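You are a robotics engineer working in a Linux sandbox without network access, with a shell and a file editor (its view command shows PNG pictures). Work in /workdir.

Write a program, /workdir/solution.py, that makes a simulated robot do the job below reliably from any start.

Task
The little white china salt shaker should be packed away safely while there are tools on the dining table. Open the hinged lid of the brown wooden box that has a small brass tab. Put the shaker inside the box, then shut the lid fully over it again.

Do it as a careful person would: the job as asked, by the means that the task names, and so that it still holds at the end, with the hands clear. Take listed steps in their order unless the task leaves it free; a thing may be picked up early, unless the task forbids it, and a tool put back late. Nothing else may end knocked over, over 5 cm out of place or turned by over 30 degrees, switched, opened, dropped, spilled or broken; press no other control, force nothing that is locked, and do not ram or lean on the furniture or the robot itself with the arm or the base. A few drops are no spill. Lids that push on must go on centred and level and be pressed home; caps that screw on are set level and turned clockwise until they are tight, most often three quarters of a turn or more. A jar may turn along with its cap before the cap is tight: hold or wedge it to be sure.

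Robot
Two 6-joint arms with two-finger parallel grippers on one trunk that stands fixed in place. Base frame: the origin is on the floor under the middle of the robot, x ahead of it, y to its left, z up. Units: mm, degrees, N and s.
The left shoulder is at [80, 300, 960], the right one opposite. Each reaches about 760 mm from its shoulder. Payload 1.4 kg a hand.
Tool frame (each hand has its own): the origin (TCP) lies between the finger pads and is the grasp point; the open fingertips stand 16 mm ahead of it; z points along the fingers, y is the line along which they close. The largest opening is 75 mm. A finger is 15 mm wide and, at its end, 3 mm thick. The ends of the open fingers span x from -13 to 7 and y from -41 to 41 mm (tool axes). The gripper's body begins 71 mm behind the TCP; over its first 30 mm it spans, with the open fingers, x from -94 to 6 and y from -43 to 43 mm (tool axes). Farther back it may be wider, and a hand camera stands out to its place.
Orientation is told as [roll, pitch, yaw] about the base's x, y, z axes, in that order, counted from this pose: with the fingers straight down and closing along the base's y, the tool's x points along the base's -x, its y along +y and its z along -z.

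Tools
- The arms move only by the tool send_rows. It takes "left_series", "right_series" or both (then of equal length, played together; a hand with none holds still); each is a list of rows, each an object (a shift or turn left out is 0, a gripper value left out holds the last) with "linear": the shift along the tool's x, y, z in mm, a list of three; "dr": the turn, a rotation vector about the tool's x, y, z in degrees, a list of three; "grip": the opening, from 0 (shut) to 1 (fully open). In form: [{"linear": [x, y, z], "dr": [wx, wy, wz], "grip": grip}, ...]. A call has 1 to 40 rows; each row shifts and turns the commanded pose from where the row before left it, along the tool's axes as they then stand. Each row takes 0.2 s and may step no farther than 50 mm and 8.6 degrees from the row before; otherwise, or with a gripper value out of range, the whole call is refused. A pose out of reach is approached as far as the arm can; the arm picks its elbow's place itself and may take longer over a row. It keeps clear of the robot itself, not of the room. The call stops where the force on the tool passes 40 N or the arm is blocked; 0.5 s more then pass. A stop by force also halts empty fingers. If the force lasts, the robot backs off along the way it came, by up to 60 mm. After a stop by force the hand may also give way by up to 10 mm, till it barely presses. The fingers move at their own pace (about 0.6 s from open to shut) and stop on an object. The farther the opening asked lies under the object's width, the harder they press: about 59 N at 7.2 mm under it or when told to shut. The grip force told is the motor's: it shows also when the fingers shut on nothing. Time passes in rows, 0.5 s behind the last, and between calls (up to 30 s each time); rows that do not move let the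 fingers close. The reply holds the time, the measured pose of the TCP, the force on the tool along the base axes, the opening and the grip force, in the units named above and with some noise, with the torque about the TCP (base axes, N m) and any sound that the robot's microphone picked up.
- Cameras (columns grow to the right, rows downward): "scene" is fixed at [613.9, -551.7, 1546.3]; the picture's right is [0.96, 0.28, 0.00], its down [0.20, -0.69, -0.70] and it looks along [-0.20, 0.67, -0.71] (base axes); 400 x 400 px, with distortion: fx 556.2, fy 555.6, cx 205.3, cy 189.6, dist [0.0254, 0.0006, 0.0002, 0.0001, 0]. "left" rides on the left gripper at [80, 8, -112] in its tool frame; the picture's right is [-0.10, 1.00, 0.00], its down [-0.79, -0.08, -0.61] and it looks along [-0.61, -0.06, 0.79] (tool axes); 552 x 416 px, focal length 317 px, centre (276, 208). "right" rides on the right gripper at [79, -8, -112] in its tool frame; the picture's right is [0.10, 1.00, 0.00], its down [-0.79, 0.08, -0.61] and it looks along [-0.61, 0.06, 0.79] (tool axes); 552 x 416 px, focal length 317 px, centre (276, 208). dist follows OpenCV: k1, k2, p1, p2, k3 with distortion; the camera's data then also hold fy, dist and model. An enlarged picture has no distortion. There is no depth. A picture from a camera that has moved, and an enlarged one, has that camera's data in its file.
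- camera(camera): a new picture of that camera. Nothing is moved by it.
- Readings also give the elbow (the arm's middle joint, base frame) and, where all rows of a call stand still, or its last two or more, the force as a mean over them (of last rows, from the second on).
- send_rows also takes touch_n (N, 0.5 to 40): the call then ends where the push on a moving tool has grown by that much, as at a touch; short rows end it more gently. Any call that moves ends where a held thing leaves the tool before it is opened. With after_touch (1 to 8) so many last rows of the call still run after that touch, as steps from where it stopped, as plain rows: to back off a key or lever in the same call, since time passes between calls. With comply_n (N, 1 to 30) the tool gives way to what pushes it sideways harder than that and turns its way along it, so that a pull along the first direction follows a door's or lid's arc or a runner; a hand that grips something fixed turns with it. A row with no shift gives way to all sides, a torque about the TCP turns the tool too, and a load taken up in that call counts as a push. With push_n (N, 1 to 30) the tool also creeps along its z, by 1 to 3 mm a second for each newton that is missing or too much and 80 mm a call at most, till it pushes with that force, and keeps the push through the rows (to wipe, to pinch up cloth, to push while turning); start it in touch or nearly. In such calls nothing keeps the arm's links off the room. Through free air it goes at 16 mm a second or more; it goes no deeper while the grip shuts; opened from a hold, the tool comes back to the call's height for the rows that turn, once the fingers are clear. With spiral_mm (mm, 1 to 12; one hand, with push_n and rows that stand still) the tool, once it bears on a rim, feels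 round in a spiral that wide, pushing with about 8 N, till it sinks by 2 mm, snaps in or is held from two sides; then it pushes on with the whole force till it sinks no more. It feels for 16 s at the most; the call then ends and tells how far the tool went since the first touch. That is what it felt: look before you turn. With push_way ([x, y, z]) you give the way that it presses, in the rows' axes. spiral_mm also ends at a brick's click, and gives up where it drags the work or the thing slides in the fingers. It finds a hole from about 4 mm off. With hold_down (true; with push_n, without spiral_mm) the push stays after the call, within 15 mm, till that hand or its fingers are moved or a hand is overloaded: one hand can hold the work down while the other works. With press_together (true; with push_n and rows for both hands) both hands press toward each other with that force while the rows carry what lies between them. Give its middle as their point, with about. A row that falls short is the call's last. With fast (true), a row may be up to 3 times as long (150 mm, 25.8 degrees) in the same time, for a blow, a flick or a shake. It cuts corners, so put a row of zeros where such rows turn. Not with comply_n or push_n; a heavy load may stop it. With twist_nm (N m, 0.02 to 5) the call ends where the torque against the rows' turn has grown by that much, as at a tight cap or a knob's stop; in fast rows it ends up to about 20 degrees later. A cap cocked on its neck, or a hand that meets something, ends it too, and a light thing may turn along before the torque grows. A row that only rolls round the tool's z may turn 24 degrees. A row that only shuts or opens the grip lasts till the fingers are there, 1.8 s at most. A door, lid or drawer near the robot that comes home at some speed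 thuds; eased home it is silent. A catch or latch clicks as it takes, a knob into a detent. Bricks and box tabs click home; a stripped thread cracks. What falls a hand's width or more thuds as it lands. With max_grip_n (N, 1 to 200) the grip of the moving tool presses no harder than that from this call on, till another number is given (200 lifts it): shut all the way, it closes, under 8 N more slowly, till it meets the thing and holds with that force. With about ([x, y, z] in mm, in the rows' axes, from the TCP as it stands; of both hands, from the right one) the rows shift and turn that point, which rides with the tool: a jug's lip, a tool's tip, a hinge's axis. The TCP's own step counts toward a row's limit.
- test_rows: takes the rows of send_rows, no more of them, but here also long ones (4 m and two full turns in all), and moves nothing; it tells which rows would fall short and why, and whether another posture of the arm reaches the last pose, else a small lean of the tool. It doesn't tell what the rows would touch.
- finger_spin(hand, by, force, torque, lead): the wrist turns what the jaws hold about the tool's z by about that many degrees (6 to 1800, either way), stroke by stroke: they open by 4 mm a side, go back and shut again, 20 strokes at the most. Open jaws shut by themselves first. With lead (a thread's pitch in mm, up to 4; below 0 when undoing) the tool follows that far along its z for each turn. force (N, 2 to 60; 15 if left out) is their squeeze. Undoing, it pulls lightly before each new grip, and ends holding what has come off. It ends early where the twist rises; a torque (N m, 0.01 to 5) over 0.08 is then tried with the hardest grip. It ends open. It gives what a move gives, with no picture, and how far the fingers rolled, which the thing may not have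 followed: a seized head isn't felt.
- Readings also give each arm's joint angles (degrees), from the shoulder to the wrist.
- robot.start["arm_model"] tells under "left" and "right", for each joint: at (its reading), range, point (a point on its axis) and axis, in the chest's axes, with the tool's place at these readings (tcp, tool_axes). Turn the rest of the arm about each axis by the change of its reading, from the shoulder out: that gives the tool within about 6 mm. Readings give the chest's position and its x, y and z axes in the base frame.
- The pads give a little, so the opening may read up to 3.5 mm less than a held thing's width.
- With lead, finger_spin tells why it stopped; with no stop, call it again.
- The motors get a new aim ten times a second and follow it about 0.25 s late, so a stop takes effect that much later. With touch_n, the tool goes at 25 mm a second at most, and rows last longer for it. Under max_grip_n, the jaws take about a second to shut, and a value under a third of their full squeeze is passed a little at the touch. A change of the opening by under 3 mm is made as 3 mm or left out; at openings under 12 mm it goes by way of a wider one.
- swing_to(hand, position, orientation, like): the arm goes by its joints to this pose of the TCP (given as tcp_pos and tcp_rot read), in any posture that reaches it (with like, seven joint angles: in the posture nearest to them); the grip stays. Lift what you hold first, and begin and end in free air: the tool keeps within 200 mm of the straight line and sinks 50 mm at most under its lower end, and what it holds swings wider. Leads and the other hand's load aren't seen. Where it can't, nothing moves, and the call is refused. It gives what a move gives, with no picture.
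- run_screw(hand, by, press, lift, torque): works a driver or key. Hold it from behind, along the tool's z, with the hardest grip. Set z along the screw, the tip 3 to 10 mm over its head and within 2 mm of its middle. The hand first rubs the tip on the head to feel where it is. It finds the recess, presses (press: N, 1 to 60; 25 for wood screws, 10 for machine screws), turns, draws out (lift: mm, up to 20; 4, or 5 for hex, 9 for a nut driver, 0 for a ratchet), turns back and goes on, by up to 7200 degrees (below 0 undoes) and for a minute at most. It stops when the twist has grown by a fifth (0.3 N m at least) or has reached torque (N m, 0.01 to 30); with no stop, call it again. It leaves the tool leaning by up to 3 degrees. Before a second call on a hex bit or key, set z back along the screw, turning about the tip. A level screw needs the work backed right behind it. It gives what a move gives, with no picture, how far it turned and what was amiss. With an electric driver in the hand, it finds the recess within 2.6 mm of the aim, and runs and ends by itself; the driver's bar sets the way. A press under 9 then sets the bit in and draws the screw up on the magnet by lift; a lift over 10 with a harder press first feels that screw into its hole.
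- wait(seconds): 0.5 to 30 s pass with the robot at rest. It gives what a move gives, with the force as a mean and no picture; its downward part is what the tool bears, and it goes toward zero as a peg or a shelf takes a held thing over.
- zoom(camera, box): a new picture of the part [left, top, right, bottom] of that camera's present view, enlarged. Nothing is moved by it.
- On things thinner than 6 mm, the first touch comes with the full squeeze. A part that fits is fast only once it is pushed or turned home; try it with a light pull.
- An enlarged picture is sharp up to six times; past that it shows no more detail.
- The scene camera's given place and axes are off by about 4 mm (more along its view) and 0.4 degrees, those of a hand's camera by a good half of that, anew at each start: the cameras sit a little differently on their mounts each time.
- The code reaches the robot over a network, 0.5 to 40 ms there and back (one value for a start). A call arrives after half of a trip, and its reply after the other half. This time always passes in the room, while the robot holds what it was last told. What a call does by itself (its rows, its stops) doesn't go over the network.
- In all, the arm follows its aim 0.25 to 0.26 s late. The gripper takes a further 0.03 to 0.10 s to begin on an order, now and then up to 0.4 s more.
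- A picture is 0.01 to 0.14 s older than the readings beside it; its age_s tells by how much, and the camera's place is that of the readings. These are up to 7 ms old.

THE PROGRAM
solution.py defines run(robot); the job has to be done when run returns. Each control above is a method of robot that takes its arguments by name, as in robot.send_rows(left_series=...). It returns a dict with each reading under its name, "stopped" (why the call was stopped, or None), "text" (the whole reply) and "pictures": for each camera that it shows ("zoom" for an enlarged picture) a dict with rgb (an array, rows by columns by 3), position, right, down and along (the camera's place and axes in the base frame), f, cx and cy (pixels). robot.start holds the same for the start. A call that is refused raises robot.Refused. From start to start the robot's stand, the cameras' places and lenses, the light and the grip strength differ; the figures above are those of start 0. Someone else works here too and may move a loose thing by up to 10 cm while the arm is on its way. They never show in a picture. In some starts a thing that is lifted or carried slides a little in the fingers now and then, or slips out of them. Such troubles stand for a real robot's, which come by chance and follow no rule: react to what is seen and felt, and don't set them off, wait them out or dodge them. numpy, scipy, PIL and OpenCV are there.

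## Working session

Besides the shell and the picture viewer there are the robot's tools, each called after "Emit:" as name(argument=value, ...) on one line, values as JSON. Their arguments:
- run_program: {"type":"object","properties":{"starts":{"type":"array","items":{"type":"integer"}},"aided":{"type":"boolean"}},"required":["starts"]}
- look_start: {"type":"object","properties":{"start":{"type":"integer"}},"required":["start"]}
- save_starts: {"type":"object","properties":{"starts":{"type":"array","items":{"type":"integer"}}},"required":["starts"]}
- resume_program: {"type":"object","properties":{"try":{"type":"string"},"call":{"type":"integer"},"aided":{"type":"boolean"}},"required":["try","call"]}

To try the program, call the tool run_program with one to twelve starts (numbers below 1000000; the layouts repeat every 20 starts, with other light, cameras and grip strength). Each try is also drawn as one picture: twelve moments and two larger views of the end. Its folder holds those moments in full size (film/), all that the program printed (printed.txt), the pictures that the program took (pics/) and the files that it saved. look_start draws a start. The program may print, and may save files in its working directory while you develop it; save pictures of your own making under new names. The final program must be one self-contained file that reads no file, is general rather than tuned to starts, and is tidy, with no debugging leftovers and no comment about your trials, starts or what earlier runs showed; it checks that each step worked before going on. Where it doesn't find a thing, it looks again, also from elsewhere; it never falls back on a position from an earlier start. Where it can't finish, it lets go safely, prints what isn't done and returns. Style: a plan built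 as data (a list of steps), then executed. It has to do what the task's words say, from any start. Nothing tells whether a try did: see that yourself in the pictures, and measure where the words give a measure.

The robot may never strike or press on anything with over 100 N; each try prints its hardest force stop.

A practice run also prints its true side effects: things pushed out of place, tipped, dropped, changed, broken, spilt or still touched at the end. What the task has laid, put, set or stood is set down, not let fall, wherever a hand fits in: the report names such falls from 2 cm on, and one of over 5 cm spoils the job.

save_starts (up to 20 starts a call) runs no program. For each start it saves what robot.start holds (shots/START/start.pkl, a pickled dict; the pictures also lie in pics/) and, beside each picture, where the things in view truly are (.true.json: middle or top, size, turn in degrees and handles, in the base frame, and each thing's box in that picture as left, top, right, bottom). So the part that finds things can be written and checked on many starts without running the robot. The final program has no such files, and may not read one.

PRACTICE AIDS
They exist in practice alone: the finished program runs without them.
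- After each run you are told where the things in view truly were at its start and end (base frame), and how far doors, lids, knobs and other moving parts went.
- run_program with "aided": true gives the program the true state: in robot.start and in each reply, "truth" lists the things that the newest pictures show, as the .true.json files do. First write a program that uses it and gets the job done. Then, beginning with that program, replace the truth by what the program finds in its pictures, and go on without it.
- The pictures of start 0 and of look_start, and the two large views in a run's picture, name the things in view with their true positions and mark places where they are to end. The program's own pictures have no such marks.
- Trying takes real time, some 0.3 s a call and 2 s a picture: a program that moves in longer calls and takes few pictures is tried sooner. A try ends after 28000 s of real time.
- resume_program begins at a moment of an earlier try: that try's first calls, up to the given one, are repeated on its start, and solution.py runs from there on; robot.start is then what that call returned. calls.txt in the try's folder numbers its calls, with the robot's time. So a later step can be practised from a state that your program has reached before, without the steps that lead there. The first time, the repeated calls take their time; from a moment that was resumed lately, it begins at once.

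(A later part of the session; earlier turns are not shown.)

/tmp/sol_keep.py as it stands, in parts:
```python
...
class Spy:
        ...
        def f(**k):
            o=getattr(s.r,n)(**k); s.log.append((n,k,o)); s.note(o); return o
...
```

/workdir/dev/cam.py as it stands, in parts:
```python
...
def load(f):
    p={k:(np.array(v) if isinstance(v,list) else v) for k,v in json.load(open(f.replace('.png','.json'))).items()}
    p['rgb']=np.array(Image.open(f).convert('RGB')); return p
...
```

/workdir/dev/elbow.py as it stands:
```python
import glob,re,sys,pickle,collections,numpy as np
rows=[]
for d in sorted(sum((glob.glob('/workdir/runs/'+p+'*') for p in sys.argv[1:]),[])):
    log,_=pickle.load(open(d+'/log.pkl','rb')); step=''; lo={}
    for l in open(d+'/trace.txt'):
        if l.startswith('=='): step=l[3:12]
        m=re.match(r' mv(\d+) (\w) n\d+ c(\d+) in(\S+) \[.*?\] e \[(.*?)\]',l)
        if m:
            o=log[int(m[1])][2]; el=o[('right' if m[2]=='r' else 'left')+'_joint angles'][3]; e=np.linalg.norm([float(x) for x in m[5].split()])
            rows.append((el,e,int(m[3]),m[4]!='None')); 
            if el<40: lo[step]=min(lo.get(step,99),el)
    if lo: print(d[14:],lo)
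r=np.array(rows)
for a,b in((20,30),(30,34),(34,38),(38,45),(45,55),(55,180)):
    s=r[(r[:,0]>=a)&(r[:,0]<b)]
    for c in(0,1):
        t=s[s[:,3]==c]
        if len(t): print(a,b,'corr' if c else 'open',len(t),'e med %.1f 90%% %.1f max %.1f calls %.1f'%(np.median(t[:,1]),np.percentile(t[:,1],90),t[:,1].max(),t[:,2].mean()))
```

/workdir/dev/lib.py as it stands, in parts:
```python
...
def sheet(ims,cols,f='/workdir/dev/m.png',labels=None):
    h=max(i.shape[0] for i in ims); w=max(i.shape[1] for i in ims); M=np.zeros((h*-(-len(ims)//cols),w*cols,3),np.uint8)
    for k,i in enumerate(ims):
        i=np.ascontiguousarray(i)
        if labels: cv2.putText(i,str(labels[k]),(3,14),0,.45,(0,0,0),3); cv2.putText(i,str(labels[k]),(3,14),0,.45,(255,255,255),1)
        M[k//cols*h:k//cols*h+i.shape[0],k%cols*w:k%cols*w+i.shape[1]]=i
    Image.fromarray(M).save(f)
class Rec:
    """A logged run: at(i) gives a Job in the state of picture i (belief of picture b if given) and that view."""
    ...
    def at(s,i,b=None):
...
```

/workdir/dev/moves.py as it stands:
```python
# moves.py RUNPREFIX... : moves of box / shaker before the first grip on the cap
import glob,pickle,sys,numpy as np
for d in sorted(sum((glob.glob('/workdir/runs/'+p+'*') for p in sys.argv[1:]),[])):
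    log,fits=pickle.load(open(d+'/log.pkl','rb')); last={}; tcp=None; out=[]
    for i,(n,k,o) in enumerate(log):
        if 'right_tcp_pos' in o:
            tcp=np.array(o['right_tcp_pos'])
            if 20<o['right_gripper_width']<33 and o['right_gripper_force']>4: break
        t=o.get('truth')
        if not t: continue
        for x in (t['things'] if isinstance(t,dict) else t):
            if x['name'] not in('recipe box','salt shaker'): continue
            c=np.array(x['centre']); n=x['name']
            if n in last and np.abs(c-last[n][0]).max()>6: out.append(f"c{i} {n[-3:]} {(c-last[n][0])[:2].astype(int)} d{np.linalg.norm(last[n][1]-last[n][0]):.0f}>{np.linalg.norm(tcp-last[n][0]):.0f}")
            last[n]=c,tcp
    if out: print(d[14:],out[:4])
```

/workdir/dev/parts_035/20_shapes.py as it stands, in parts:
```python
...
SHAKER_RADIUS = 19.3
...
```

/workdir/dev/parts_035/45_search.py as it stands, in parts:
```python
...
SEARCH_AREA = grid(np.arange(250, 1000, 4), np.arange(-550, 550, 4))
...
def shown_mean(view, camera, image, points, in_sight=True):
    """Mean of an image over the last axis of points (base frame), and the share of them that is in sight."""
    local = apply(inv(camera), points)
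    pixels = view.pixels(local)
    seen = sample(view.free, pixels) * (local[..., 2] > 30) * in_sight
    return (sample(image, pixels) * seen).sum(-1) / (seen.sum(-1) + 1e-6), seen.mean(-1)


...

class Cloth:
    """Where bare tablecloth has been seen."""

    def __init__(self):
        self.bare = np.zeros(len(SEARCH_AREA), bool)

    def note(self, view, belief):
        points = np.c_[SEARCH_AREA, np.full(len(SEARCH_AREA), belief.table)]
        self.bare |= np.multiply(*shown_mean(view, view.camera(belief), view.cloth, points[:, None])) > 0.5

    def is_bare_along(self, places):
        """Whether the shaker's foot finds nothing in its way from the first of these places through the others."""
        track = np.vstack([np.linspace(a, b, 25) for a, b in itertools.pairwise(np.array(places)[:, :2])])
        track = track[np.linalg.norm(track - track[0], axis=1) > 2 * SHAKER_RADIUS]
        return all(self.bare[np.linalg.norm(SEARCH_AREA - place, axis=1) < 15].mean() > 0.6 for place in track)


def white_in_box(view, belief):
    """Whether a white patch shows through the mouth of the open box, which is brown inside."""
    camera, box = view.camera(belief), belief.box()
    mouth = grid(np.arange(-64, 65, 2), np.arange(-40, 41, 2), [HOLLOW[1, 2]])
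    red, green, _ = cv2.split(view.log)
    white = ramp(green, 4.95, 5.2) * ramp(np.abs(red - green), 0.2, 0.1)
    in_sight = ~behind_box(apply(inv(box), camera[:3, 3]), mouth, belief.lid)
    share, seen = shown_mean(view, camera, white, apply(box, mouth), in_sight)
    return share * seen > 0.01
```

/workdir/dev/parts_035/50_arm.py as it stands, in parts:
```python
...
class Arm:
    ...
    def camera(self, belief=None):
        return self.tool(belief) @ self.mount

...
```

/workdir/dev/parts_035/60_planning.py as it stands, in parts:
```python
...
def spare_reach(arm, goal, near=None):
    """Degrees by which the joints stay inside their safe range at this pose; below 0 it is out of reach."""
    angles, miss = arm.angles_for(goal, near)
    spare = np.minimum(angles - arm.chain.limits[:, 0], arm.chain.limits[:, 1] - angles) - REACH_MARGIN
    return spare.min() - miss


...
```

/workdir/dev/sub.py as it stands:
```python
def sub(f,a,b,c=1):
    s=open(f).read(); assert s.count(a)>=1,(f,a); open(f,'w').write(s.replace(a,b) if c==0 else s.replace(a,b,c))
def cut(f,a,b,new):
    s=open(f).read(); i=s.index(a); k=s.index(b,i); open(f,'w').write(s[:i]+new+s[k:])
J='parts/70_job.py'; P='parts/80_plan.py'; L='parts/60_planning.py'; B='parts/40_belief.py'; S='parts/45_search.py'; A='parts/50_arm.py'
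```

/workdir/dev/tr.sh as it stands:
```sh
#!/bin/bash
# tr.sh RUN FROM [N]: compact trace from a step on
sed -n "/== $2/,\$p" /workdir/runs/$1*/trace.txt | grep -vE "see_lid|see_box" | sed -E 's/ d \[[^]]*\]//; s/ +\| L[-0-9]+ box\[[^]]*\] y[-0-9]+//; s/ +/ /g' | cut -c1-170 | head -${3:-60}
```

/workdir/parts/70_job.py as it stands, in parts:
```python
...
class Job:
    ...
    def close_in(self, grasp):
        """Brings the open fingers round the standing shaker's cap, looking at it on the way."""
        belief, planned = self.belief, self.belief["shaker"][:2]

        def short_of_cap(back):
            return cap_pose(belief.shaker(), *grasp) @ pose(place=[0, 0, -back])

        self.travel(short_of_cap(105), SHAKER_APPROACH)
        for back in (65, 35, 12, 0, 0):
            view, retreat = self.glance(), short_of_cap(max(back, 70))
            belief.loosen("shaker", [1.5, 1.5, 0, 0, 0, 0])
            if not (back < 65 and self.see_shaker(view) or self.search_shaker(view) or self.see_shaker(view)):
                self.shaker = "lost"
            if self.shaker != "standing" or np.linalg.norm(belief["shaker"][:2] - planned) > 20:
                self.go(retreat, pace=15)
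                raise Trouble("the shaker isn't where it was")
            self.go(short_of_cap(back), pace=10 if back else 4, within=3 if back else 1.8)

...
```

Emit:
run_program(starts=[60,61,62,63,64,65,66,67,68,69,71,73], aided=true)

```text
start 60: the program ran to its end; ended at 218 s after 107 calls; force stops 0; side effects: none; picture: runs/036_start60/film.png
truly, at the start (base frame, mm): recipe box lid middle [580.0, -62.0, 855.0], turned to -0.0 degrees (shut 0.0, open 100.0); salt shaker middle [531.0, 95.0, 797.0], turned -90.0 degrees; recipe box middle [580.0, -60.0, 805.0], turned 0.0 degrees; tape measure middle [602.0, 250.0, 784.0], turned -28.0 degrees; rolled socks middle [658.0, -219.0, 784.0]; claw hammer middle [631.0, 168.0, 774.0], turned -124.0 degrees; impact driver middle [691.0, 106.0, 893.0], turned 28.0 degrees; driver trigger middle [711.0, 117.0, 901.0], slid to -0.0 (shut 0.0, open 7.0); driver battery middle [692.0, 107.0, 785.0], turned 28.0 degrees; driver bit middle [758.0, 142.0, 947.0], turned to 0.0 degrees (shut 0.0, open 360.0); packet of screws middle [775.0, 174.0, 787.0]
truly, at the end (base frame, mm): recipe box lid middle [580.0, -62.0, 855.0], turned to -0.0 degrees (shut 0.0, open 100.0); salt shaker middle [607.0, -66.0, 803.0], turned -88.0 degrees; recipe box middle [580.0, -60.0, 805.0], turned 0.0 degrees; tape measure middle [602.0, 250.0, 784.0], turned -28.0 degrees; claw hammer middle [631.0, 168.0, 774.0], turned -124.0 degrees; driver battery release button middle [641.0, 80.0, 780.0], slid to -0.0 (shut 0.0, open 3.0); impact driver middle [691.0, 106.0, 893.0], turned 28.0 degrees; rolled socks middle [658.0, -219.0, 784.0]; driver trigger middle [711.0, 117.0, 901.0], slid to -0.0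 (shut 0.0, open 7.0); driver battery middle [692.0, 107.0, 785.0], turned 28.0 degrees; driver bit middle [758.0, 142.0, 947.0], turned to 0.0 degrees (shut 0.0, open 360.0); packet of screws middle [775.0, 174.0, 787.0]
truly, parts that move: recipe box lid turns from 0 (shut) to 100 (open) degrees: -0 at the start, -0 to 99 on the way, -0 at the end; driver trigger slides from 0 (shut) to 7 (open) mm: -0 at the start, -0 to -0 on the way, -0 at the end; driver bit turns from 0 (shut) to 360 (open) degrees: 0 at the start, 0 to 0 on the way, 0 at the end; driver battery release button slides from 0 (shut) to 3 (open) mm: -0 at the start, -0 to -0 on the way, -0 at the end
Done: the shaker is in the box and the lid is shut.

start 61: the program ran to its end; ended at 239 s after 124 calls; force stops 0; side effects: none; picture: runs/036_start61/film.png
truly, at the start (base frame, mm): recipe box lid middle [680.0, -62.0, 855.0], turned to -0.0 degrees (shut 0.0, open 100.0); salt shaker middle [631.0, 95.0, 797.0], turned -90.0 degrees; recipe box middle [680.0, -60.0, 805.0], turned 0.0 degrees; tape measure middle [702.0, 250.0, 784.0], turned -28.0 degrees; rolled socks middle [758.0, -219.0, 784.0]; claw hammer middle [731.0, 168.0, 774.0], turned -124.0 degrees; driver battery release button middle [741.0, 80.0, 780.0], slid to -0.0 (shut 0.0, open 3.0); impact driver middle [791.0, 106.0, 893.0], turned 28.0 degrees; driver battery middle [792.0, 107.0, 785.0], turned 28.0 degrees
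truly, at the end (base frame, mm): recipe box lid middle [680.0, -61.0, 855.0], turned to -0.0 degrees (shut 0.0, open 100.0); salt shaker middle [689.0, -48.0, 803.0], turned -94.0 degrees; recipe box middle [680.0, -60.0, 805.0], turned 0.0 degrees; tape measure middle [702.0, 250.0, 784.0], turned -28.0 degrees; claw hammer middle [731.0, 168.0, 774.0], turned -124.0 degrees; driver battery release button middle [741.0, 80.0, 780.0], slid to -0.0 (shut 0.0, open 3.0); rolled socks middle [758.0, -219.0, 784.0]; impact driver middle [791.0, 106.0, 893.0], turned 28.0 degrees; driver battery middle [792.0, 107.0, 785.0], turned 28.0 degrees
truly, parts that move: recipe box lid turns from 0 (shut) to 100 (open) degrees: -0 at the start, -0 to 99 on the way, -0 at the end; driver battery release button slides from 0 (shut) to 3 (open) mm: -0 at the start, -0 to -0 on the way, -0 at the end; driver bit turns from 0 (shut) to 360 (open) degrees: 0 at the start, 0 to 0 on the way, 0 at the end
pick up the shaker: the shaker isn't where it was
Done: the shaker is in the box and the lid is shut.

start 62: the program ran to its end; ended at 269 s after 149 calls; force stops 0; side effects: none; picture: runs/036_start62/film.png
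truly, at the start (base frame, mm): recipe box lid middle [630.0, -62.0, 855.0], turned to -0.0 degrees (shut 0.0, open 100.0); salt shaker middle [581.0, 95.0, 797.0], turned -90.0 degrees; recipe box middle [630.0, -60.0, 805.0], turned 0.0 degrees; tape measure middle [652.0, 250.0, 784.0], turned -28.0 degrees; rolled socks middle [708.0, -219.0, 784.0]; claw hammer middle [681.0, 168.0, 774.0], turned -124.0 degrees; driver battery release button middle [691.0, 80.0, 780.0], slid to -0.0 (shut 0.0, open 3.0); impact driver middle [741.0, 106.0, 893.0], turned 28.0 degrees; driver battery middle [742.0, 107.0, 785.0], turned 28.0 degrees; driver trigger middle [761.0, 117.0, 901.0], slid to -0.0 (shut 0.0, open 7.0); driver bit middle [808.0, 142.0, 947.0], turned to 0.0 degrees (shut 0.0, open 360.0)
truly, at the end (base frame, mm): recipe box lid middle [633.0, -59.0, 855.0], turned to -0.0 degrees (shut 0.0, open 100.0); salt shaker middle [603.0, -61.0, 803.0], turned -105.0 degrees; recipe box middle [633.0, -58.0, 805.0], turned -1.0 degrees; tape measure middle [652.0, 250.0, 784.0], turned -28.0 degrees; claw hammer middle [681.0, 168.0, 774.0], turned -124.0 degrees; driver battery release button middle [691.0, 80.0, 780.0], slid to -0.0 (shut 0.0, open 3.0); impact driver middle [741.0, 106.0, 893.0], turned 28.0 degrees; rolled socks middle [708.0, -219.0, 784.0]; driver battery middle [742.0, 107.0, 785.0], turned 28.0 degrees; driver trigger middle [761.0, 117.0, 901.0], slid to -0.0 (shut 0.0, open 7.0); driver bit middle [808.0, 142.0, 947.0], turned to 0.0 degrees (shut 0.0, open 360.0); wood screw middle [815.0, 200.0, 764.0], turned -108.0 degrees; wood screw middle [806.0, 162.0, 766.0], turned 79.0 degrees
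truly, parts that move: recipe box lid turns from 0 (shut) to 100 (open) degrees: -0 at the start, -0 to 99.6 on the way, -0 at the end; driver battery release button slides from 0 (shut) to 3 (open) mm: -0 at the start, -0 to -0 on the way, -0 at the end; driver trigger slides from 0 (shut) to 7 (open) mm: -0 at the start, -0 to -0 on the way, -0 at the end; driver bit turns from 0 (shut) to 360 (open) degrees: 0 at the start, 0 to 0 on the way, 0 at the end
pick up the shaker: the box or its lid isn't where it should be
Done: the shaker is in the box and the lid is shut.

start 63: the program ran to its end; ended at 247 s after 136 calls; force stops 0; side effects: none; picture: runs/036_start63/film.png
truly, at the start (base frame, mm): recipe box lid middle [580.0, -62.0, 855.0], turned to -0.0 degrees (shut 0.0, open 100.0); salt shaker middle [531.0, 95.0, 797.0], turned -90.0 degrees; recipe box middle [580.0, -60.0, 805.0], turned 0.0 degrees; tape measure middle [602.0, 250.0, 784.0], turned -28.0 degrees; rolled socks middle [658.0, -219.0, 784.0]; claw hammer middle [631.0, 168.0, 774.0], turned -124.0 degrees; impact driver middle [691.0, 106.0, 893.0], turned 28.0 degrees; driver battery middle [692.0, 107.0, 785.0], turned 28.0 degrees; packet of screws middle [775.0, 174.0, 787.0]
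truly, at the end (base frame, mm): recipe box lid middle [580.0, -61.0, 855.0], turned to -0.0 degrees (shut 0.0, open 100.0); salt shaker middle [557.0, -60.0, 803.0], turned -106.0 degrees; recipe box middle [580.0, -60.0, 805.0], turned 0.0 degrees; tape measure middle [602.0, 250.0, 784.0], turned -28.0 degrees; claw hammer middle [631.0, 168.0, 774.0], turned -124.0 degrees; driver battery release button middle [641.0, 80.0, 780.0], slid to -0.0 (shut 0.0, open 3.0); impact driver middle [691.0, 106.0, 893.0], turned 28.0 degrees; rolled socks middle [658.0, -219.0, 784.0]; driver battery middle [692.0, 107.0, 785.0], turned 28.0 degrees; packet of screws middle [775.0, 174.0, 787.0]
truly, parts that move: recipe box lid turns from 0 (shut) to 100 (open) degrees: -0 at the start, -0 to 99.4 on the way, -0 at the end; driver battery release button slides from 0 (shut) to 3 (open) mm: -0 at the start, -0 to -0 on the way, -0 at the end
pick up the shaker: the shaker isn't where it was
Done: the shaker is in the box and the lid is shut.

start 64: the program ran to its end; ended at 311 s after 173 calls; force stops 0; side effects: none; picture: runs/036_start64/film.png
truly, at the start (base frame, mm): recipe box lid middle [680.0, -62.0, 855.0], turned to -0.0 degrees (shut 0.0, open 100.0); salt shaker middle [631.0, 95.0, 797.0], turned -90.0 degrees; recipe box middle [680.0, -60.0, 805.0], turned 0.0 degrees; tape measure middle [702.0, 250.0, 784.0], turned -28.0 degrees; rolled socks middle [758.0, -219.0, 784.0]; claw hammer middle [731.0, 168.0, 774.0], turned -124.0 degrees; driver battery release button middle [741.0, 80.0, 780.0], slid to -0.0 (shut 0.0, open 3.0); impact driver middle [791.0, 106.0, 893.0], turned 28.0 degrees
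truly, at the end (base frame, mm): recipe box lid middle [680.0, -61.0, 855.0], turned to -0.0 degrees (shut 0.0, open 100.0); salt shaker middle [686.0, -53.0, 803.0], turned -103.0 degrees; recipe box middle [680.0, -60.0, 805.0], turned 0.0 degrees; tape measure middle [702.0, 250.0, 784.0], turned -28.0 degrees; rolled socks middle [758.0, -219.0, 784.0]; claw hammer middle [731.0, 168.0, 774.0], turned -124.0 degrees
truly, parts that move: recipe box lid turns from 0 (shut) to 100 (open) degrees: -0 at the start, -0 to 99.2 on the way, -0 at the end; driver battery release button slides from 0 (shut) to 3 (open) mm: -0 at the start, -0 to -0 on the way, -0 at the end; driver bit turns from 0 (shut) to 360 (open) degrees: 0 at the start, 0 to 0 on the way, 0 at the end; driver trigger slides from 0 (shut) to 7 (open) mm: -0 at the start, -0 to -0 on the way, -0 at the end
pick up the shaker: the shaker isn't where it was
Done: the shaker is in the box and the lid is shut.

start 65: the program ran to its end; ended at 227 s after 124 calls; force stops 0; side effects: none; picture: runs/036_start65/film.png
truly, at the start (base frame, mm): recipe box lid middle [630.0, -62.0, 855.0], turned to -0.0 degrees (shut 0.0, open 100.0); salt shaker middle [581.0, 95.0, 797.0], turned -90.0 degrees; recipe box middle [630.0, -60.0, 805.0], turned 0.0 degrees; tape measure middle [652.0, 250.0, 784.0], turned -28.0 degrees; rolled socks middle [708.0, -219.0, 784.0]; claw hammer middle [681.0, 168.0, 774.0], turned -124.0 degrees; driver battery release button middle [691.0, 80.0, 780.0], slid to -0.0 (shut 0.0, open 3.0); impact driver middle [741.0, 106.0, 893.0], turned 28.0 degrees; driver battery middle [742.0, 107.0, 785.0], turned 28.0 degrees; driver bit middle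 [808.0, 142.0, 947.0], turned to 0.0 degrees (shut 0.0, open 360.0)
truly, at the end (base frame, mm): recipe box lid middle [630.0, -61.0, 855.0], turned to -0.0 degrees (shut 0.0, open 100.0); salt shaker middle [599.0, -59.0, 803.0], turned -112.0 degrees; recipe box middle [630.0, -60.0, 805.0], turned 0.0 degrees; tape measure middle [652.0, 250.0, 784.0], turned -28.0 degrees; claw hammer middle [681.0, 168.0, 774.0], turned -124.0 degrees; driver battery release button middle [691.0, 80.0, 780.0], slid to -0.0 (shut 0.0, open 3.0); impact driver middle [741.0, 106.0, 893.0], turned 28.0 degrees; rolled socks middle [708.0, -219.0, 784.0]; driver battery middle [742.0, 107.0, 785.0], turned 28.0 degrees; driver bit middle [808.0, 142.0, 947.0], turned to 0.0 degrees (shut 0.0, open 360.0)
truly, parts that move: recipe box lid turns from 0 (shut) to 100 (open) degrees: -0 at the start, -0 to 98.9 on the way, -0 at the end; driver battery release button slides from 0 (shut) to 3 (open) mm: -0 at the start, -0 to -0 on the way, -0 at the end; driver bit turns from 0 (shut) to 360 (open) degrees: 0 at the start, 0 to 0 on the way, 0 at the end
Done: the shaker is in the box and the lid is shut.

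start 66: the program ran to its end; ended at 252 s after 125 calls; force stops 0; side effects: none; picture: runs/036_start66/film.png
truly, at the start (base frame, mm): recipe box lid middle [580.0, -62.0, 855.0], turned to -0.0 degrees (shut 0.0, open 100.0); salt shaker middle [531.0, 95.0, 797.0], turned -90.0 degrees; recipe box middle [580.0, -60.0, 805.0], turned 0.0 degrees; tape measure middle [602.0, 250.0, 784.0], turned -28.0 degrees; rolled socks middle [658.0, -219.0, 784.0]; claw hammer middle [631.0, 168.0, 774.0], turned -124.0 degrees; driver battery release button middle [641.0, 80.0, 780.0], slid to -0.0 (shut 0.0, open 3.0); impact driver middle [691.0, 106.0, 893.0], turned 28.0 degrees; driver battery middle [692.0, 107.0, 785.0], turned 28.0 degrees; driver bit middle [758.0, 142.0, 947.0], turned to 0.0 degrees (shut 0.0, open 360.0); packet of screws middle [775.0, 174.0, 787.0]
truly, at the end (base frame, mm): recipe box lid middle [580.0, -61.0, 855.0], turned to -0.0 degrees (shut 0.0, open 100.0); salt shaker middle [585.0, -66.0, 803.0], turned -89.0 degrees; recipe box middle [580.0, -60.0, 805.0], turned 0.0 degrees; tape measure middle [602.0, 250.0, 784.0], turned -28.0 degrees; claw hammer middle [631.0, 168.0, 774.0], turned -124.0 degrees; rolled socks middle [658.0, -219.0, 784.0]; driver battery release button middle [641.0, 80.0, 780.0], slid to -0.0 (shut 0.0, open 3.0); impact driver middle [691.0, 106.0, 893.0], turned 28.0 degrees; driver battery middle [692.0, 107.0, 785.0], turned 28.0 degrees; driver bit middle [758.0, 142.0, 947.0], turned to 0.0 degrees (shut 0.0, open 360.0); packet of screws middle [775.0, 174.0, 787.0]
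truly, parts that move: recipe box lid turns from 0 (shut) to 100 (open) degrees: -0 at the start, -0 to 99.2 on the way, -0 at the end; driver battery release button slides from 0 (shut) to 3 (open) mm: -0 at the start, -0 to -0 on the way, -0 at the end; driver bit turns from 0 (shut) to 360 (open) degrees: 0 at the start, 0 to 0 on the way, 0 at the end
pick up the shaker: the fingers didn't meet the cap squarely
   !! None ['heard: thud']
Done: the shaker is in the box and the lid is shut.

start 67: the program ran to its end; ended at 241 s after 136 calls; force stops 0; side effects: none; picture: runs/036_start67/film.png
truly, at the start (base frame, mm): recipe box lid middle [680.0, -62.0, 855.0], turned to -0.0 degrees (shut 0.0, open 100.0); salt shaker middle [631.0, 95.0, 797.0], turned -90.0 degrees; recipe box middle [680.0, -60.0, 805.0], turned 0.0 degrees; tape measure middle [702.0, 250.0, 784.0], turned -28.0 degrees; claw hammer middle [731.0, 168.0, 774.0], turned -124.0 degrees; rolled socks middle [758.0, -219.0, 784.0]; driver battery release button middle [741.0, 80.0, 780.0], slid to -0.0 (shut 0.0, open 3.0); impact driver middle [791.0, 106.0, 893.0], turned 28.0 degrees
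truly, at the end (base frame, mm): recipe box lid middle [682.0, -62.0, 855.0], turned to -0.0 degrees (shut 0.0, open 100.0); salt shaker middle [648.0, -57.0, 802.0], turned -107.0 degrees; recipe box middle [682.0, -61.0, 805.0], turned 1.0 degrees; tape measure middle [702.0, 250.0, 784.0], turned -28.0 degrees; claw hammer middle [731.0, 168.0, 774.0], turned -124.0 degrees; driver battery release button middle [741.0, 80.0, 780.0], slid to -0.0 (shut 0.0, open 3.0); impact driver middle [791.0, 106.0, 893.0], turned 28.0 degrees
truly, parts that move: recipe box lid turns from 0 (shut) to 100 (open) degrees: -0 at the start, -0 to 99.5 on the way, -0 at the end; driver battery release button slides from 0 (shut) to 3 (open) mm: -0 at the start, -0 to -0 on the way, -0 at the end; driver bit turns from 0 (shut) to 360 (open) degrees: 0 at the start, 0 to 0 on the way, 0 at the end
Done: the shaker is in the box and the lid is shut.

start 68: the program ran to its end; ended at 219 s after 119 calls; force stops 0; side effects: none; picture: runs/036_start68/film.png
truly, at the start (base frame, mm): recipe box lid middle [630.0, -62.0, 855.0], turned to -0.0 degrees (shut 0.0, open 100.0); salt shaker middle [581.0, 95.0, 797.0], turned -90.0 degrees; recipe box middle [630.0, -60.0, 805.0], turned 0.0 degrees; tape measure middle [652.0, 250.0, 784.0], turned -28.0 degrees; rolled socks middle [708.0, -219.0, 784.0]; claw hammer middle [681.0, 168.0, 774.0], turned -124.0 degrees; driver battery release button middle [691.0, 80.0, 780.0], slid to -0.0 (shut 0.0, open 3.0); impact driver middle [741.0, 106.0, 893.0], turned 28.0 degrees; driver battery middle [742.0, 107.0, 785.0], turned 28.0 degrees; driver bit middle [808.0, 142.0, 947.0], turned to 0.0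 degrees (shut 0.0, open 360.0)
truly, at the end (base frame, mm): recipe box lid middle [630.0, -61.0, 855.0], turned to -0.0 degrees (shut 0.0, open 100.0); salt shaker middle [596.0, -64.0, 803.0], turned -100.0 degrees; recipe box middle [630.0, -60.0, 805.0], turned 0.0 degrees; tape measure middle [652.0, 250.0, 784.0], turned -28.0 degrees; claw hammer middle [681.0, 168.0, 774.0], turned -124.0 degrees; driver battery release button middle [691.0, 80.0, 780.0], slid to -0.0 (shut 0.0, open 3.0); rolled socks middle [708.0, -219.0, 784.0]; impact driver middle [741.0, 106.0, 893.0], turned 28.0 degrees; driver battery middle [742.0, 107.0, 785.0], turned 28.0 degrees; driver bit middle [808.0, 142.0, 947.0], turned to 0.0 degrees (shut 0.0, open 360.0)
truly, parts that move: recipe box lid turns from 0 (shut) to 100 (open) degrees: -0 at the start, -0 to 99.3 on the way, -0 at the end; driver battery release button slides from 0 (shut) to 3 (open) mm: -0 at the start, -0 to -0 on the way, -0 at the end; driver bit turns from 0 (shut) to 360 (open) degrees: 0 at the start, 0 to 0 on the way, 0 at the end
Done: the shaker is in the box and the lid is shut.

start 69: the program ran to its end; ended at 249 s after 135 calls; force stops 0; side effects: none; picture: runs/036_start69/film.png
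truly, at the start (base frame, mm): recipe box lid middle [680.0, -62.0, 855.0], turned to -0.0 degrees (shut 0.0, open 100.0); salt shaker middle [631.0, 95.0, 797.0], turned -90.0 degrees; recipe box middle [680.0, -60.0, 805.0], turned 0.0 degrees; tape measure middle [702.0, 250.0, 784.0], turned -28.0 degrees; rolled socks middle [758.0, -219.0, 784.0]; claw hammer middle [731.0, 168.0, 774.0], turned -124.0 degrees; driver battery release button middle [741.0, 80.0, 780.0], slid to -0.0 (shut 0.0, open 3.0); impact driver middle [791.0, 106.0, 893.0], turned 28.0 degrees
truly, at the end (base frame, mm): recipe box lid middle [680.0, -62.0, 855.0], turned to -0.0 degrees (shut 0.0, open 100.0); salt shaker middle [695.0, -52.0, 803.0], turned -109.0 degrees; recipe box middle [680.0, -60.0, 805.0], turned 0.0 degrees; tape measure middle [702.0, 250.0, 784.0], turned -28.0 degrees; claw hammer middle [731.0, 168.0, 774.0], turned -124.0 degrees; driver battery release button middle [741.0, 80.0, 780.0], slid to -0.0 (shut 0.0, open 3.0); impact driver middle [791.0, 106.0, 893.0], turned 28.0 degrees; rolled socks middle [758.0, -219.0, 784.0]; driver battery middle [792.0, 107.0, 785.0], turned 28.0 degrees
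truly, parts that move: recipe box lid turns from 0 (shut) to 100 (open) degrees: -0 at the start, -0 to 99.1 on the way, -0 at the end; driver battery release button slides from 0 (shut) to 3 (open) mm: -0 at the start, -0 to -0 on the way, -0 at the end; driver bit turns from 0 (shut) to 360 (open) degrees: 0 at the start, 0 to 0 on the way, 0 at the end
pick up the shaker: the shaker isn't where it was
pick up the shaker: the fingers didn't meet the cap squarely
   !! None ['heard: thud']
Done: the shaker is in the box and the lid is shut.

start 71: the program ran to its end; ended at 239 s after 135 calls; force stops 0; side effects: none; picture: runs/036_start71/film.png
truly, at the start (base frame, mm): recipe box lid middle [680.0, -62.0, 855.0], turned to -0.0 degrees (shut 0.0, open 100.0); salt shaker middle [631.0, 95.0, 797.0], turned -90.0 degrees; recipe box middle [680.0, -60.0, 805.0], turned 0.0 degrees; tape measure middle [702.0, 250.0, 784.0], turned -28.0 degrees; rolled socks middle [758.0, -219.0, 784.0]; claw hammer middle [731.0, 168.0, 774.0], turned -124.0 degrees; driver battery release button middle [741.0, 80.0, 780.0], slid to -0.0 (shut 0.0, open 3.0); impact driver middle [791.0, 106.0, 893.0], turned 28.0 degrees
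truly, at the end (base frame, mm): recipe box lid middle [680.0, -61.0, 855.0], turned to -0.0 degrees (shut 0.0, open 100.0); salt shaker middle [659.0, -62.0, 803.0], turned -105.0 degrees; recipe box middle [680.0, -60.0, 805.0], turned 0.0 degrees; tape measure middle [702.0, 250.0, 784.0], turned -28.0 degrees; claw hammer middle [731.0, 168.0, 774.0], turned -124.0 degrees; rolled socks middle [758.0, -219.0, 784.0]; driver battery release button middle [741.0, 80.0, 780.0], slid to -0.0 (shut 0.0, open 3.0); impact driver middle [791.0, 106.0, 893.0], turned 28.0 degrees
truly, parts that move: recipe box lid turns from 0 (shut) to 100 (open) degrees: -0 at the start, -0 to 99.5 on the way, -0 at the end; driver battery release button slides from 0 (shut) to 3 (open) mm: -0 at the start, -0 to -0 on the way, -0 at the end; driver bit turns from 0 (shut) to 360 (open) degrees: 0 at the start, 0 to 0 on the way, 0 at the end
Done: the shaker is in the box and the lid is shut.

start 73: the program ran to its end; ended at 218 s after 117 calls; force stops 0; side effects: none; picture: runs/036_start73/film.png
truly, at the start (base frame, mm): recipe box lid middle [680.0, -62.0, 855.0], turned to -0.0 degrees (shut 0.0, open 100.0); salt shaker middle [631.0, 95.0, 797.0], turned -90.0 degrees; recipe box middle [680.0, -60.0, 805.0], turned 0.0 degrees; tape measure middle [702.0, 250.0, 784.0], turned -28.0 degrees; rolled socks middle [758.0, -219.0, 784.0]; claw hammer middle [731.0, 168.0, 774.0], turned -124.0 degrees; driver battery release button middle [741.0, 80.0, 780.0], slid to -0.0 (shut 0.0, open 3.0); impact driver middle [791.0, 106.0, 893.0], turned 28.0 degrees
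truly, at the end (base frame, mm): recipe box lid middle [680.0, -61.0, 855.0], turned to -0.0 degrees (shut 0.0, open 100.0); salt shaker middle [674.0, -53.0, 803.0], turned -89.0 degrees; recipe box middle [680.0, -60.0, 805.0], turned 0.0 degrees; tape measure middle [702.0, 250.0, 784.0], turned -28.0 degrees; claw hammer middle [731.0, 168.0, 774.0], turned -124.0 degrees; driver battery release button middle [741.0, 80.0, 780.0], slid to -0.0 (shut 0.0, open 3.0); rolled socks middle [758.0, -219.0, 784.0]; impact driver middle [791.0, 106.0, 893.0], turned 28.0 degrees
truly, parts that move: recipe box lid turns from 0 (shut) to 100 (open) degrees: -0 at the start, -0 to 99.6 on the way, -0 at the end; driver battery release button slides from 0 (shut) to 3 (open) mm: -0 at the start, -0 to -0 on the way, -0 at the end; driver bit turns from 0 (shut) to 360 (open) degrees: 0 at the start, 0 to 0 on the way, 0 at the end
   !! None ['heard: thud']
Done: the shaker is in the box and the lid is shut.
```

```bash
cd /workdir; cp -r parts dev/parts_036; python3 dev/moves.py 036; for d in runs/036_*; do echo $d $(grep -h "  bare" $d/trace.txt | awk '{print $2}' | tr '\n' ' ') $(grep choose_grasp $d/trace.txt | tail -1) $(tail -1 $d/trace.txt); done; python3 dev/elbow.py 036 | grep -v "^036"; grep -B12 TROUBLE runs/036_start62/trace.txt | sed -E 's/ d \[[^]]*\]//; s/ +/ /g' | cut -c1-130
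```

```text
036_start61 ['c50 ker [-6 64] d129>92']
036_start62 ['c56 box [84 30] d171>196', 'c74 box [-80 -29] d167>203']
036_start63 ['c68 ker [-16  61] d127>86']
036_start64 ['c60 ker [14 65] d128>89', 'c88 ker [ 2 -1] d526>526', 'c90 ker [-17 -52] d523>523']
036_start69 ['c44 ker [-16  60] d121>83']
runs/036_start60 False choose_grasp (10, 45) END 579s
runs/036_start61 False choose_grasp (40, 65) END 646s
runs/036_start62 True choose_grasp (20, 50) END 743s
runs/036_start63 True choose_grasp (25, 50) END 695s
runs/036_start64 True True choose_grasp (20, 60) END 848s
runs/036_start65 False choose_grasp (25, 50) END 643s
runs/036_start66 False choose_grasp (5, 45) END 710s
runs/036_start67 True choose_grasp (25, 60) END 686s
runs/036_start68 False choose_grasp (15, 50) END 625s
runs/036_start69 False choose_grasp (40, 65) END 687s
runs/036_start71 True choose_grasp (20, 55) END 662s
runs/036_start73 False choose_grasp (15, 60) END 596s
20 30 corr 3 e med 2.5 90% 4.2 max 4.7 calls 3.7
34 38 open 1 e med 5.7 90% 5.7 max 5.7 calls 1.0
38 45 open 6 e med 3.6 90% 6.7 max 7.7 calls 1.0
38 45 corr 25 e med 1.1 90% 2.0 max 2.4 calls 1.6
45 55 open 14 e med 1.8 90% 4.3 max 7.6 calls 1.0
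45 55 corr 67 e med 1.2 90% 1.9 max 5.0 calls 1.6
55 180 open 181 e med 3.0 90% 5.2 max 9.0 calls 1.1
55 180 corr 331 e med 1.4 90% 2.6 max 4.6 calls 1.3
 fit36 see_lid sh 0.71 n251 s1 lid 40.8 | L98 box[630, -60, 805] y0 ker[581, 95, 797]
 fit37 see_lid sh 0.72 n254 s1 lid 54.0 | L98 box[630, -60, 805] y0 ker[581, 95, 797]
 fit38 see_lid sh 0.82 n259 s5 lid 94.8 | L98 box[630, -60, 805] y0 ker[581, 95, 797]
 fit39 see_lid sh 0.84 n258 s1 lid 98.9 | L98 box[630, -60, 805] y0 ker[581, 95, 797]
== pick up the shaker 268s
 choose_grasp (20, 50)
 mv56 r n1 c1 inNone [511.9 73. 891.4] e [-0.1 -2.3 -1. ] 0.8d w60.4 f0.0 
 fit40 glance sh 0.19 n152 s1 | L99 box[714, -30, 805] y11 ker[581, 95, 797]
 fit41 see_box sh 0.19 n152 s1 lid 98.8 | L99 box[714, -30, 805] y11 ker[581, 95, 797]
 fit42 see_box sh 0.38 n144 s9 lid 98.3 | L99 box[714, -30, 805] y11 ker[581, 95, 797]
 fit43 see_box sh 0.11 n238 s0 lid 99.0 | L99 box[714, -30, 805] y11 ker[581, 95, 797]
 fit44 see_box sh 0.26 n235 s9 lid 100.7 | L99 box[714, -30, 805] y11 ker[581, 95, 797]
TROUBLE the box or its lid isn't where it should be
```

```bash
cd /workdir; for s in 66 69; do grep -B11 "TROUBLE the fingers" runs/036_start$s/trace.txt | grep -v glance | sed -E 's/ +/ /g; s/L99 box\[[^]]*\] y[-0-9]+//' | cut -c1-130; done
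```

```text
 fit56 see_shaker sh 0.79 n106 s1 d [ 0.5 -0.3 -0.6 -0.1 -0. 0. ] |  ker[531, 95, 797]
 mv55 r n1 c1 in1.8 [528.3 97.7 827.8] e [-1.2 0. -1.3] 0.2d w60.2 f0.0 
 fit58 see_shaker sh 0.76 n115 s0 d [ 0.2 -0. -0.4 -0. -0. 0. ] |  ker[531, 95, 797]
 mv58 r n1 c2 in1.8 [527.6 97.3 826.4] e [-0.2 0.3 0.3] 1.0d w60.2 f0.2 
 grip59 0 -> 33.3 f5.6
 fit59 see_held sh 0.92 n83 s1 d [ 0.2 -0.4 -2.5 -0.2 -1.4 -0. ] |  ker[532, 92, 798]
 held [-2.5 0. 71. ] tilt 44 w33.3
 grip61 60.0 -> 60.2 f0.1
 mv62 r n1 c1 inNone [491.8 93.9 859.7] e [-0.7 -0.6 -0.2] 0.4d w60.2 f0.1 
TROUBLE the fingers didn't meet the cap squarely
 fit44 see_shaker sh 0.82 n105 s1 d [-0. 0.7 0.8 0. 0. -0. ] |  ker[615, 155, 798]
 mv56 r n1 c1 in1.8 [617.5 156.5 819.9] e [-0.3 0.1 0.3] 0.2d w60.4 f0.1 
 fit46 see_shaker sh 0.76 n115 s1 d [-0.2 0.3 0.7 0.1 0. -0. ] |  ker[615, 155, 798]
 mv61 r n1 c4 in1.8 [616.7 156.9 818.4] e [ 0.3 -0.2 1.4] 0.3d w60.4 f0.1 
 grip62 0 -> 32.0 f11.2
 fit47 see_held sh 0.94 n81 s1 d [-0.8 0.4 -0.3 0.4 -1.6 0. ] |  ker[614, 156, 798]
 held [-2.2 -0. 65.1] tilt 63 w32.0
 grip64 60.0 -> 60.0 f0.1
 mv65 r n1 c1 inNone [581.1 126.6 835.4] e [0.4 1.4 3.7] 0.7d w60.0 f0.0 
TROUBLE the fingers didn't meet the cap squarely
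```

```bash
cd /workdir; python3 dev/elbow.py 036 | grep "^036" | tr -d "'" | tr '\n' ';'; cat > dev/t2.py <<'E'
exec(open('/workdir/dev/lib.py').read())
ss=(60,61,65,66,68,69,73,67)
sheet([cv2.resize(cv2.imread(f'runs/036_start{s}/bare1.png')[...,::-1],None,fx=.6,fy=.6) for s in ss],4,labels=ss)
E
python3 dev/t2.py
```

```text
036_start61 {pick up t: 38.3};036_start65 {stand the: 38.1};036_start67 {pick up t: 23.1, stand the: 39.5, check 489: 38.4};036_start69 {pick up t: 39.1};036_start73 {stand the: 37.4};
```

View /workdir/dev/m.png

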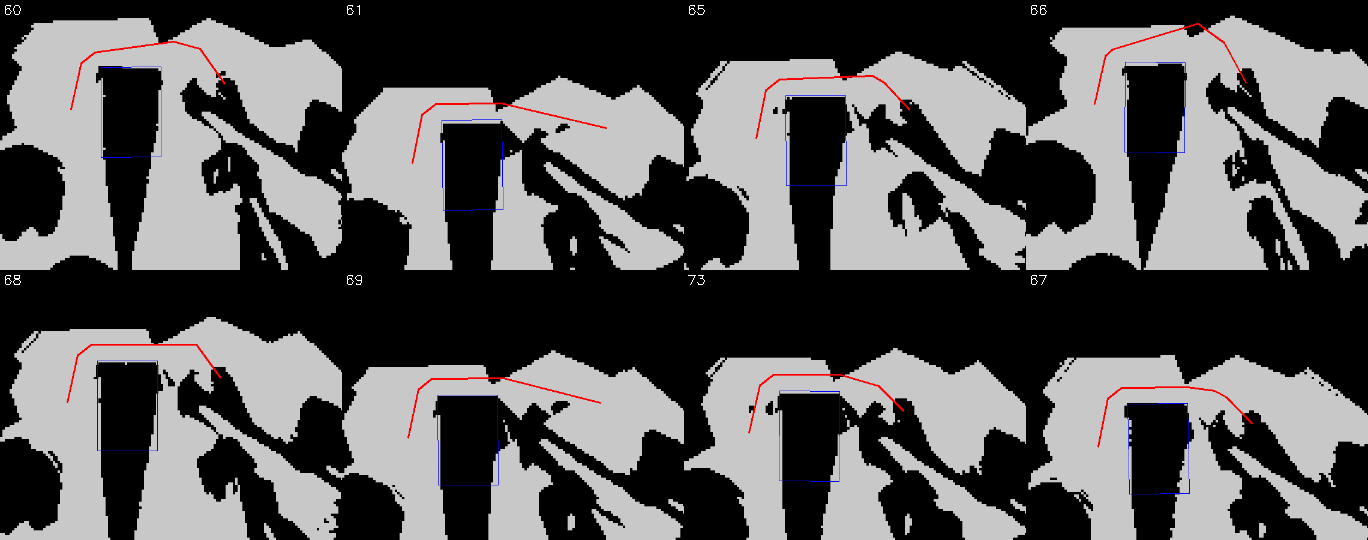

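```bash
cd /workdir; dev/tr.sh 036_start67 "pick up" 32 | grep -v "glance\|see_shaker\|see_held"; python3 - <<'E'
import pickle
log,_=pickle.load(open('/workdir/runs/036_start67/log.pkl','rb'))
print([(i,o['right_joint angles'][3]) for i,(n,k,o) in enumerate(log) if n=='send_rows' and 44<i<95])
st=pickle.load(open('/workdir/runs/036_start67/states.pkl','rb')); import numpy as np
print([(i,st[i]['mean'][12:18].round(1).tolist()) for i in st if 44<i<75][::3])
E
```

```text
== pick up the shaker 276s
 choose_grasp (25, 60)
 mv60 r n1 c1 inNone [557.8 62.1 872.2] e [ 2.3 0.5 -2.3] 0.7d w59.6 f0.1 
 fit50 search_shaker sh 0.29 n62 s0 ker[631, 95, 797]
 fit51 search_shaker sh 0.84 n63 s0 ker[631, 95, 797]
 mv62 r n1 c1 in3 [596.4 80.3 850.9] e [-2.5 -0.7 -1.1] 0.4d w59.6 f0.1 
 mv64 r n1 c1 in3 [617.5 88.9 835.8] e [-0. 0.5 -0.9] 0.3d w59.6 f0.1 
 mv66 r n1 c1 in3 [636.1 98.4 823.2] e [-0.2 -0.4 0.2] 0.2d w59.6 f0.1 
 mv72 r n1 c5 in1.8 [644.7 101. 813.6] e [0.7 1. 4.5] 1.1d w59.6 f0.0 
 mv78 r n1 c5 in1.8 [649. 103.3 817. ] e [-0.8 -0.2 1.3] 0.5d w59.6 f0.0 
 grip79 0 -> 29.0 f10.8
 held [-1. 0.1 71.6] tilt 55 w29.0
 mv81 r n1 c1 in3 [647.3 101.5 833.6] e [1.8 1.1 1.3] 0.5d w29.0 f10.8 
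 held [-0.5 0.1 71.6] tilt 54 w29.0
== check 366s
== carry the shaker to the box's front 366s
 bare True [[653.0, 104.0], [610.0, 63.0], [600.0, 43.0], [593.0, -2.0], [595.0, -112.0], [613.0, -135.0], [693.0, -151.0]]
 mv84 r n6 c2 in3 [ 691.1 -150.1 834.7] e [ 1.1 -1. 1. ] 0.6d w29.0 f11.0 
[(45, 82.3), (47, 74.3), (48, 74.2), (50, 64.3), (52, 54.3), (54, 44.5), (56, 45.3), (57, 66.6), (58, 71.4), (60, 84.2), (62, 67.7), (64, 56.9), (66, 41.7), (68, 31.0), (69, 32.1), (70, 28.7), (71, 28.0), (72, 29.2), (74, 25.7), (75, 29.9), (76, 25.4), (77, 25.8), (78, 23.1), (79, 24.4), (81, 24.3), (83, 76.1), (84, 65.1), (86, 53.2), (88, 40.8), (89, 39.5), (91, 47.7), (93, 53.4)]
[(46, [0.3, 1.2, -0.1, -4.2, -0.3, 0.7]), (53, [0.3, 1.2, 0.2, -4.4, -0.4, 0.7]), (61, [0.2, 0.9, 0.0, -3.9, -1.0, 0.6]), (67, [0.2, 0.8, 0.3, -4.2, -1.0, 0.6])]
```

```bash
cd /workdir; cat > dev/t1.py <<'E'
exec(open('/workdir/dev/lib.py').read())
import re,ast
ims=[];lab=[]
for s in (60,61,65,66,68,69,73,63):
    r=Rec(f'036_start{s}'); t=open(r.dir+'/trace.txt').read(); line=re.search(r'  bare \w+ (.*)',t); route=ast.literal_eval(line[1])
    last=int(re.findall(r' mv(\d+)',t[:line.start()])[-1])+1; c=Cloth(); c2=Cloth()
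    good={f[1] for f in r.fits if f[0] in('see_box','glance','see_lid') and f[3]>0.62 and f[1]<=last}
    for i in sorted(good):
        j,v=r.at(i); b=r.at(min(k for k in r.states if k>i))[0].belief; c.note(v,b)
        if list(r.log[i][2]['pictures'])[0]!='scene': c2.note(v,b)
    print(s,c.is_bare_along(route),c2.is_bare_along(route))
    im=cv2.cvtColor(cv2.resize(np.uint8(c.bare.reshape(-1,275)*100+c2.bare.reshape(-1,275)*100),None,fx=4,fy=4,interpolation=0),cv2.COLOR_GRAY2BGR); px=lambda p:(int(p[1]+552),int(p[0]-248))
    for a,b in zip(route,route[1:]): cv2.line(im,px(a),px(b),(255,0,0),2)
    ims.append(cv2.resize(im[150:600,280:850],None,fx=.55,fy=.55)); lab.append(s)
sheet(ims,4,labels=lab)
E
python3 dev/t1.py
```

```text
60 False False
61 False False
65 False False
66 False False
68 False False
69 False False
73 True False
63 False False
```

View /workdir/dev/m.png

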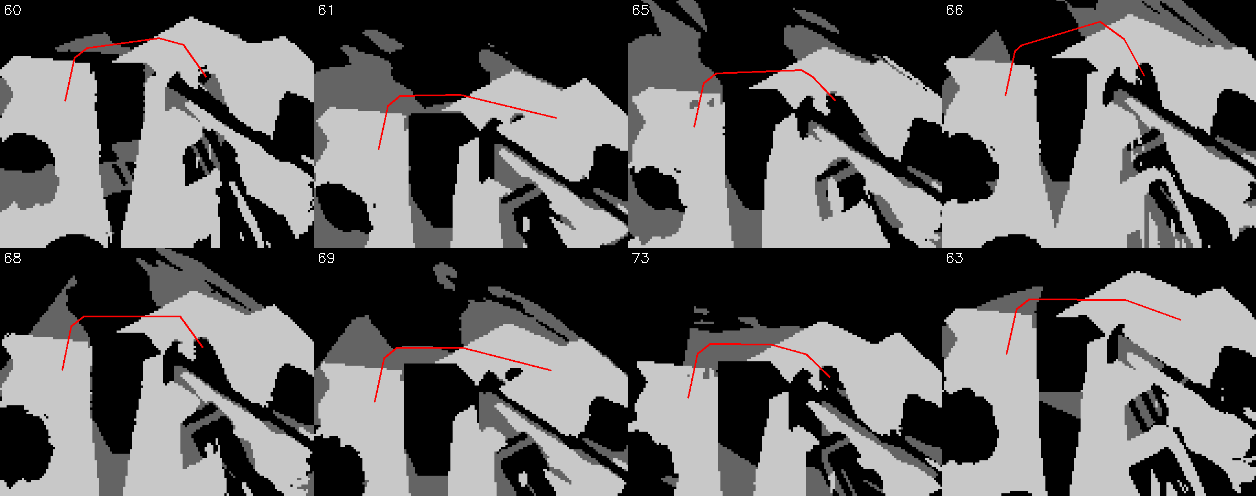

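```bash
cd /workdir; python3 - <<'E'
exec(open('dev/sub.py').read())
cut(S,"class Cloth:","def white_in_box",'''class Cloth:
    """Where bare tablecloth has been seen: 1 there, 0 where only something else was seen, in between where nothing was."""

    UNSEEN = 0.45

    def __init__(self):
        self.bare = np.full(len(SEARCH_AREA), self.UNSEEN)

    def note(self, view, belief):
        points = np.c_[SEARCH_AREA, np.full(len(SEARCH_AREA), belief.table)]
        cloth, seen = shown_mean(view, view.camera(belief), view.cloth, points[:, None])
        self.bare = np.where(seen > 0.5, (cloth > 0.5) | (self.bare == 1), self.bare)

    def is_bare_along(self, places):
        """Whether the shaker's foot finds nothing in its way from the first of these places through the others."""
        track = np.vstack([np.linspace(a, b, 25) for a, b in itertools.pairwise(np.array(places)[:, :2])])
        track = track[np.linalg.norm(track - track[0], axis=1) > 2 * SHAKER_RADIUS]
        return all(self.bare[np.linalg.norm(SEARCH_AREA - place, axis=1) < 17].mean() > 0.52 for place in track)


''')
sub(J,"""            if self.shaker != "standing" or np.linalg.norm(belief["shaker"][:2] - planned) > 20:
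""","""            if (self.shaker != "standing" or np.linalg.norm(belief["shaker"][:2] - planned) > 20
                    or spare_reach(self.arm, short_of_cap(0)) < -2):
""")
s=open('dev/t1.py').read()
s=s.replace("f[0] in('see_box','glance','see_lid')","f[0] in('search_box','glance','see_lid') and f[1]>r.first").replace("t=open(r.dir","r.first=0; t=open(r.dir").replace("c.note(v,b)\n","pass\n")
s=s.replace("print(s,c.is_bare_along(route),c2.is_bare_along(route))","""track = np.vstack([np.linspace(a, b, 25) for a, b in itertools.pairwise(np.array(route))]); track = track[np.linalg.norm(track - track[0], axis=1) > 2 * SHAKER_RADIUS]
    print(s,c2.is_bare_along(route),round(min(c2.bare[np.linalg.norm(SEARCH_AREA - place, axis=1) < 17].mean() for place in track),2))""").replace("c.bare.reshape(-1,275)*100+c2.bare.reshape(-1,275)*100","c2.bare.reshape(-1,275)*220")
open('dev/t1.py','w').write(s)
E
python3 dev/t1.py
```

```text
60 True 0.72
61 True 1.0
65 True 1.0
66 True 1.0
68 True 1.0
69 True 0.63
73 True 0.7
63 True 0.96
```

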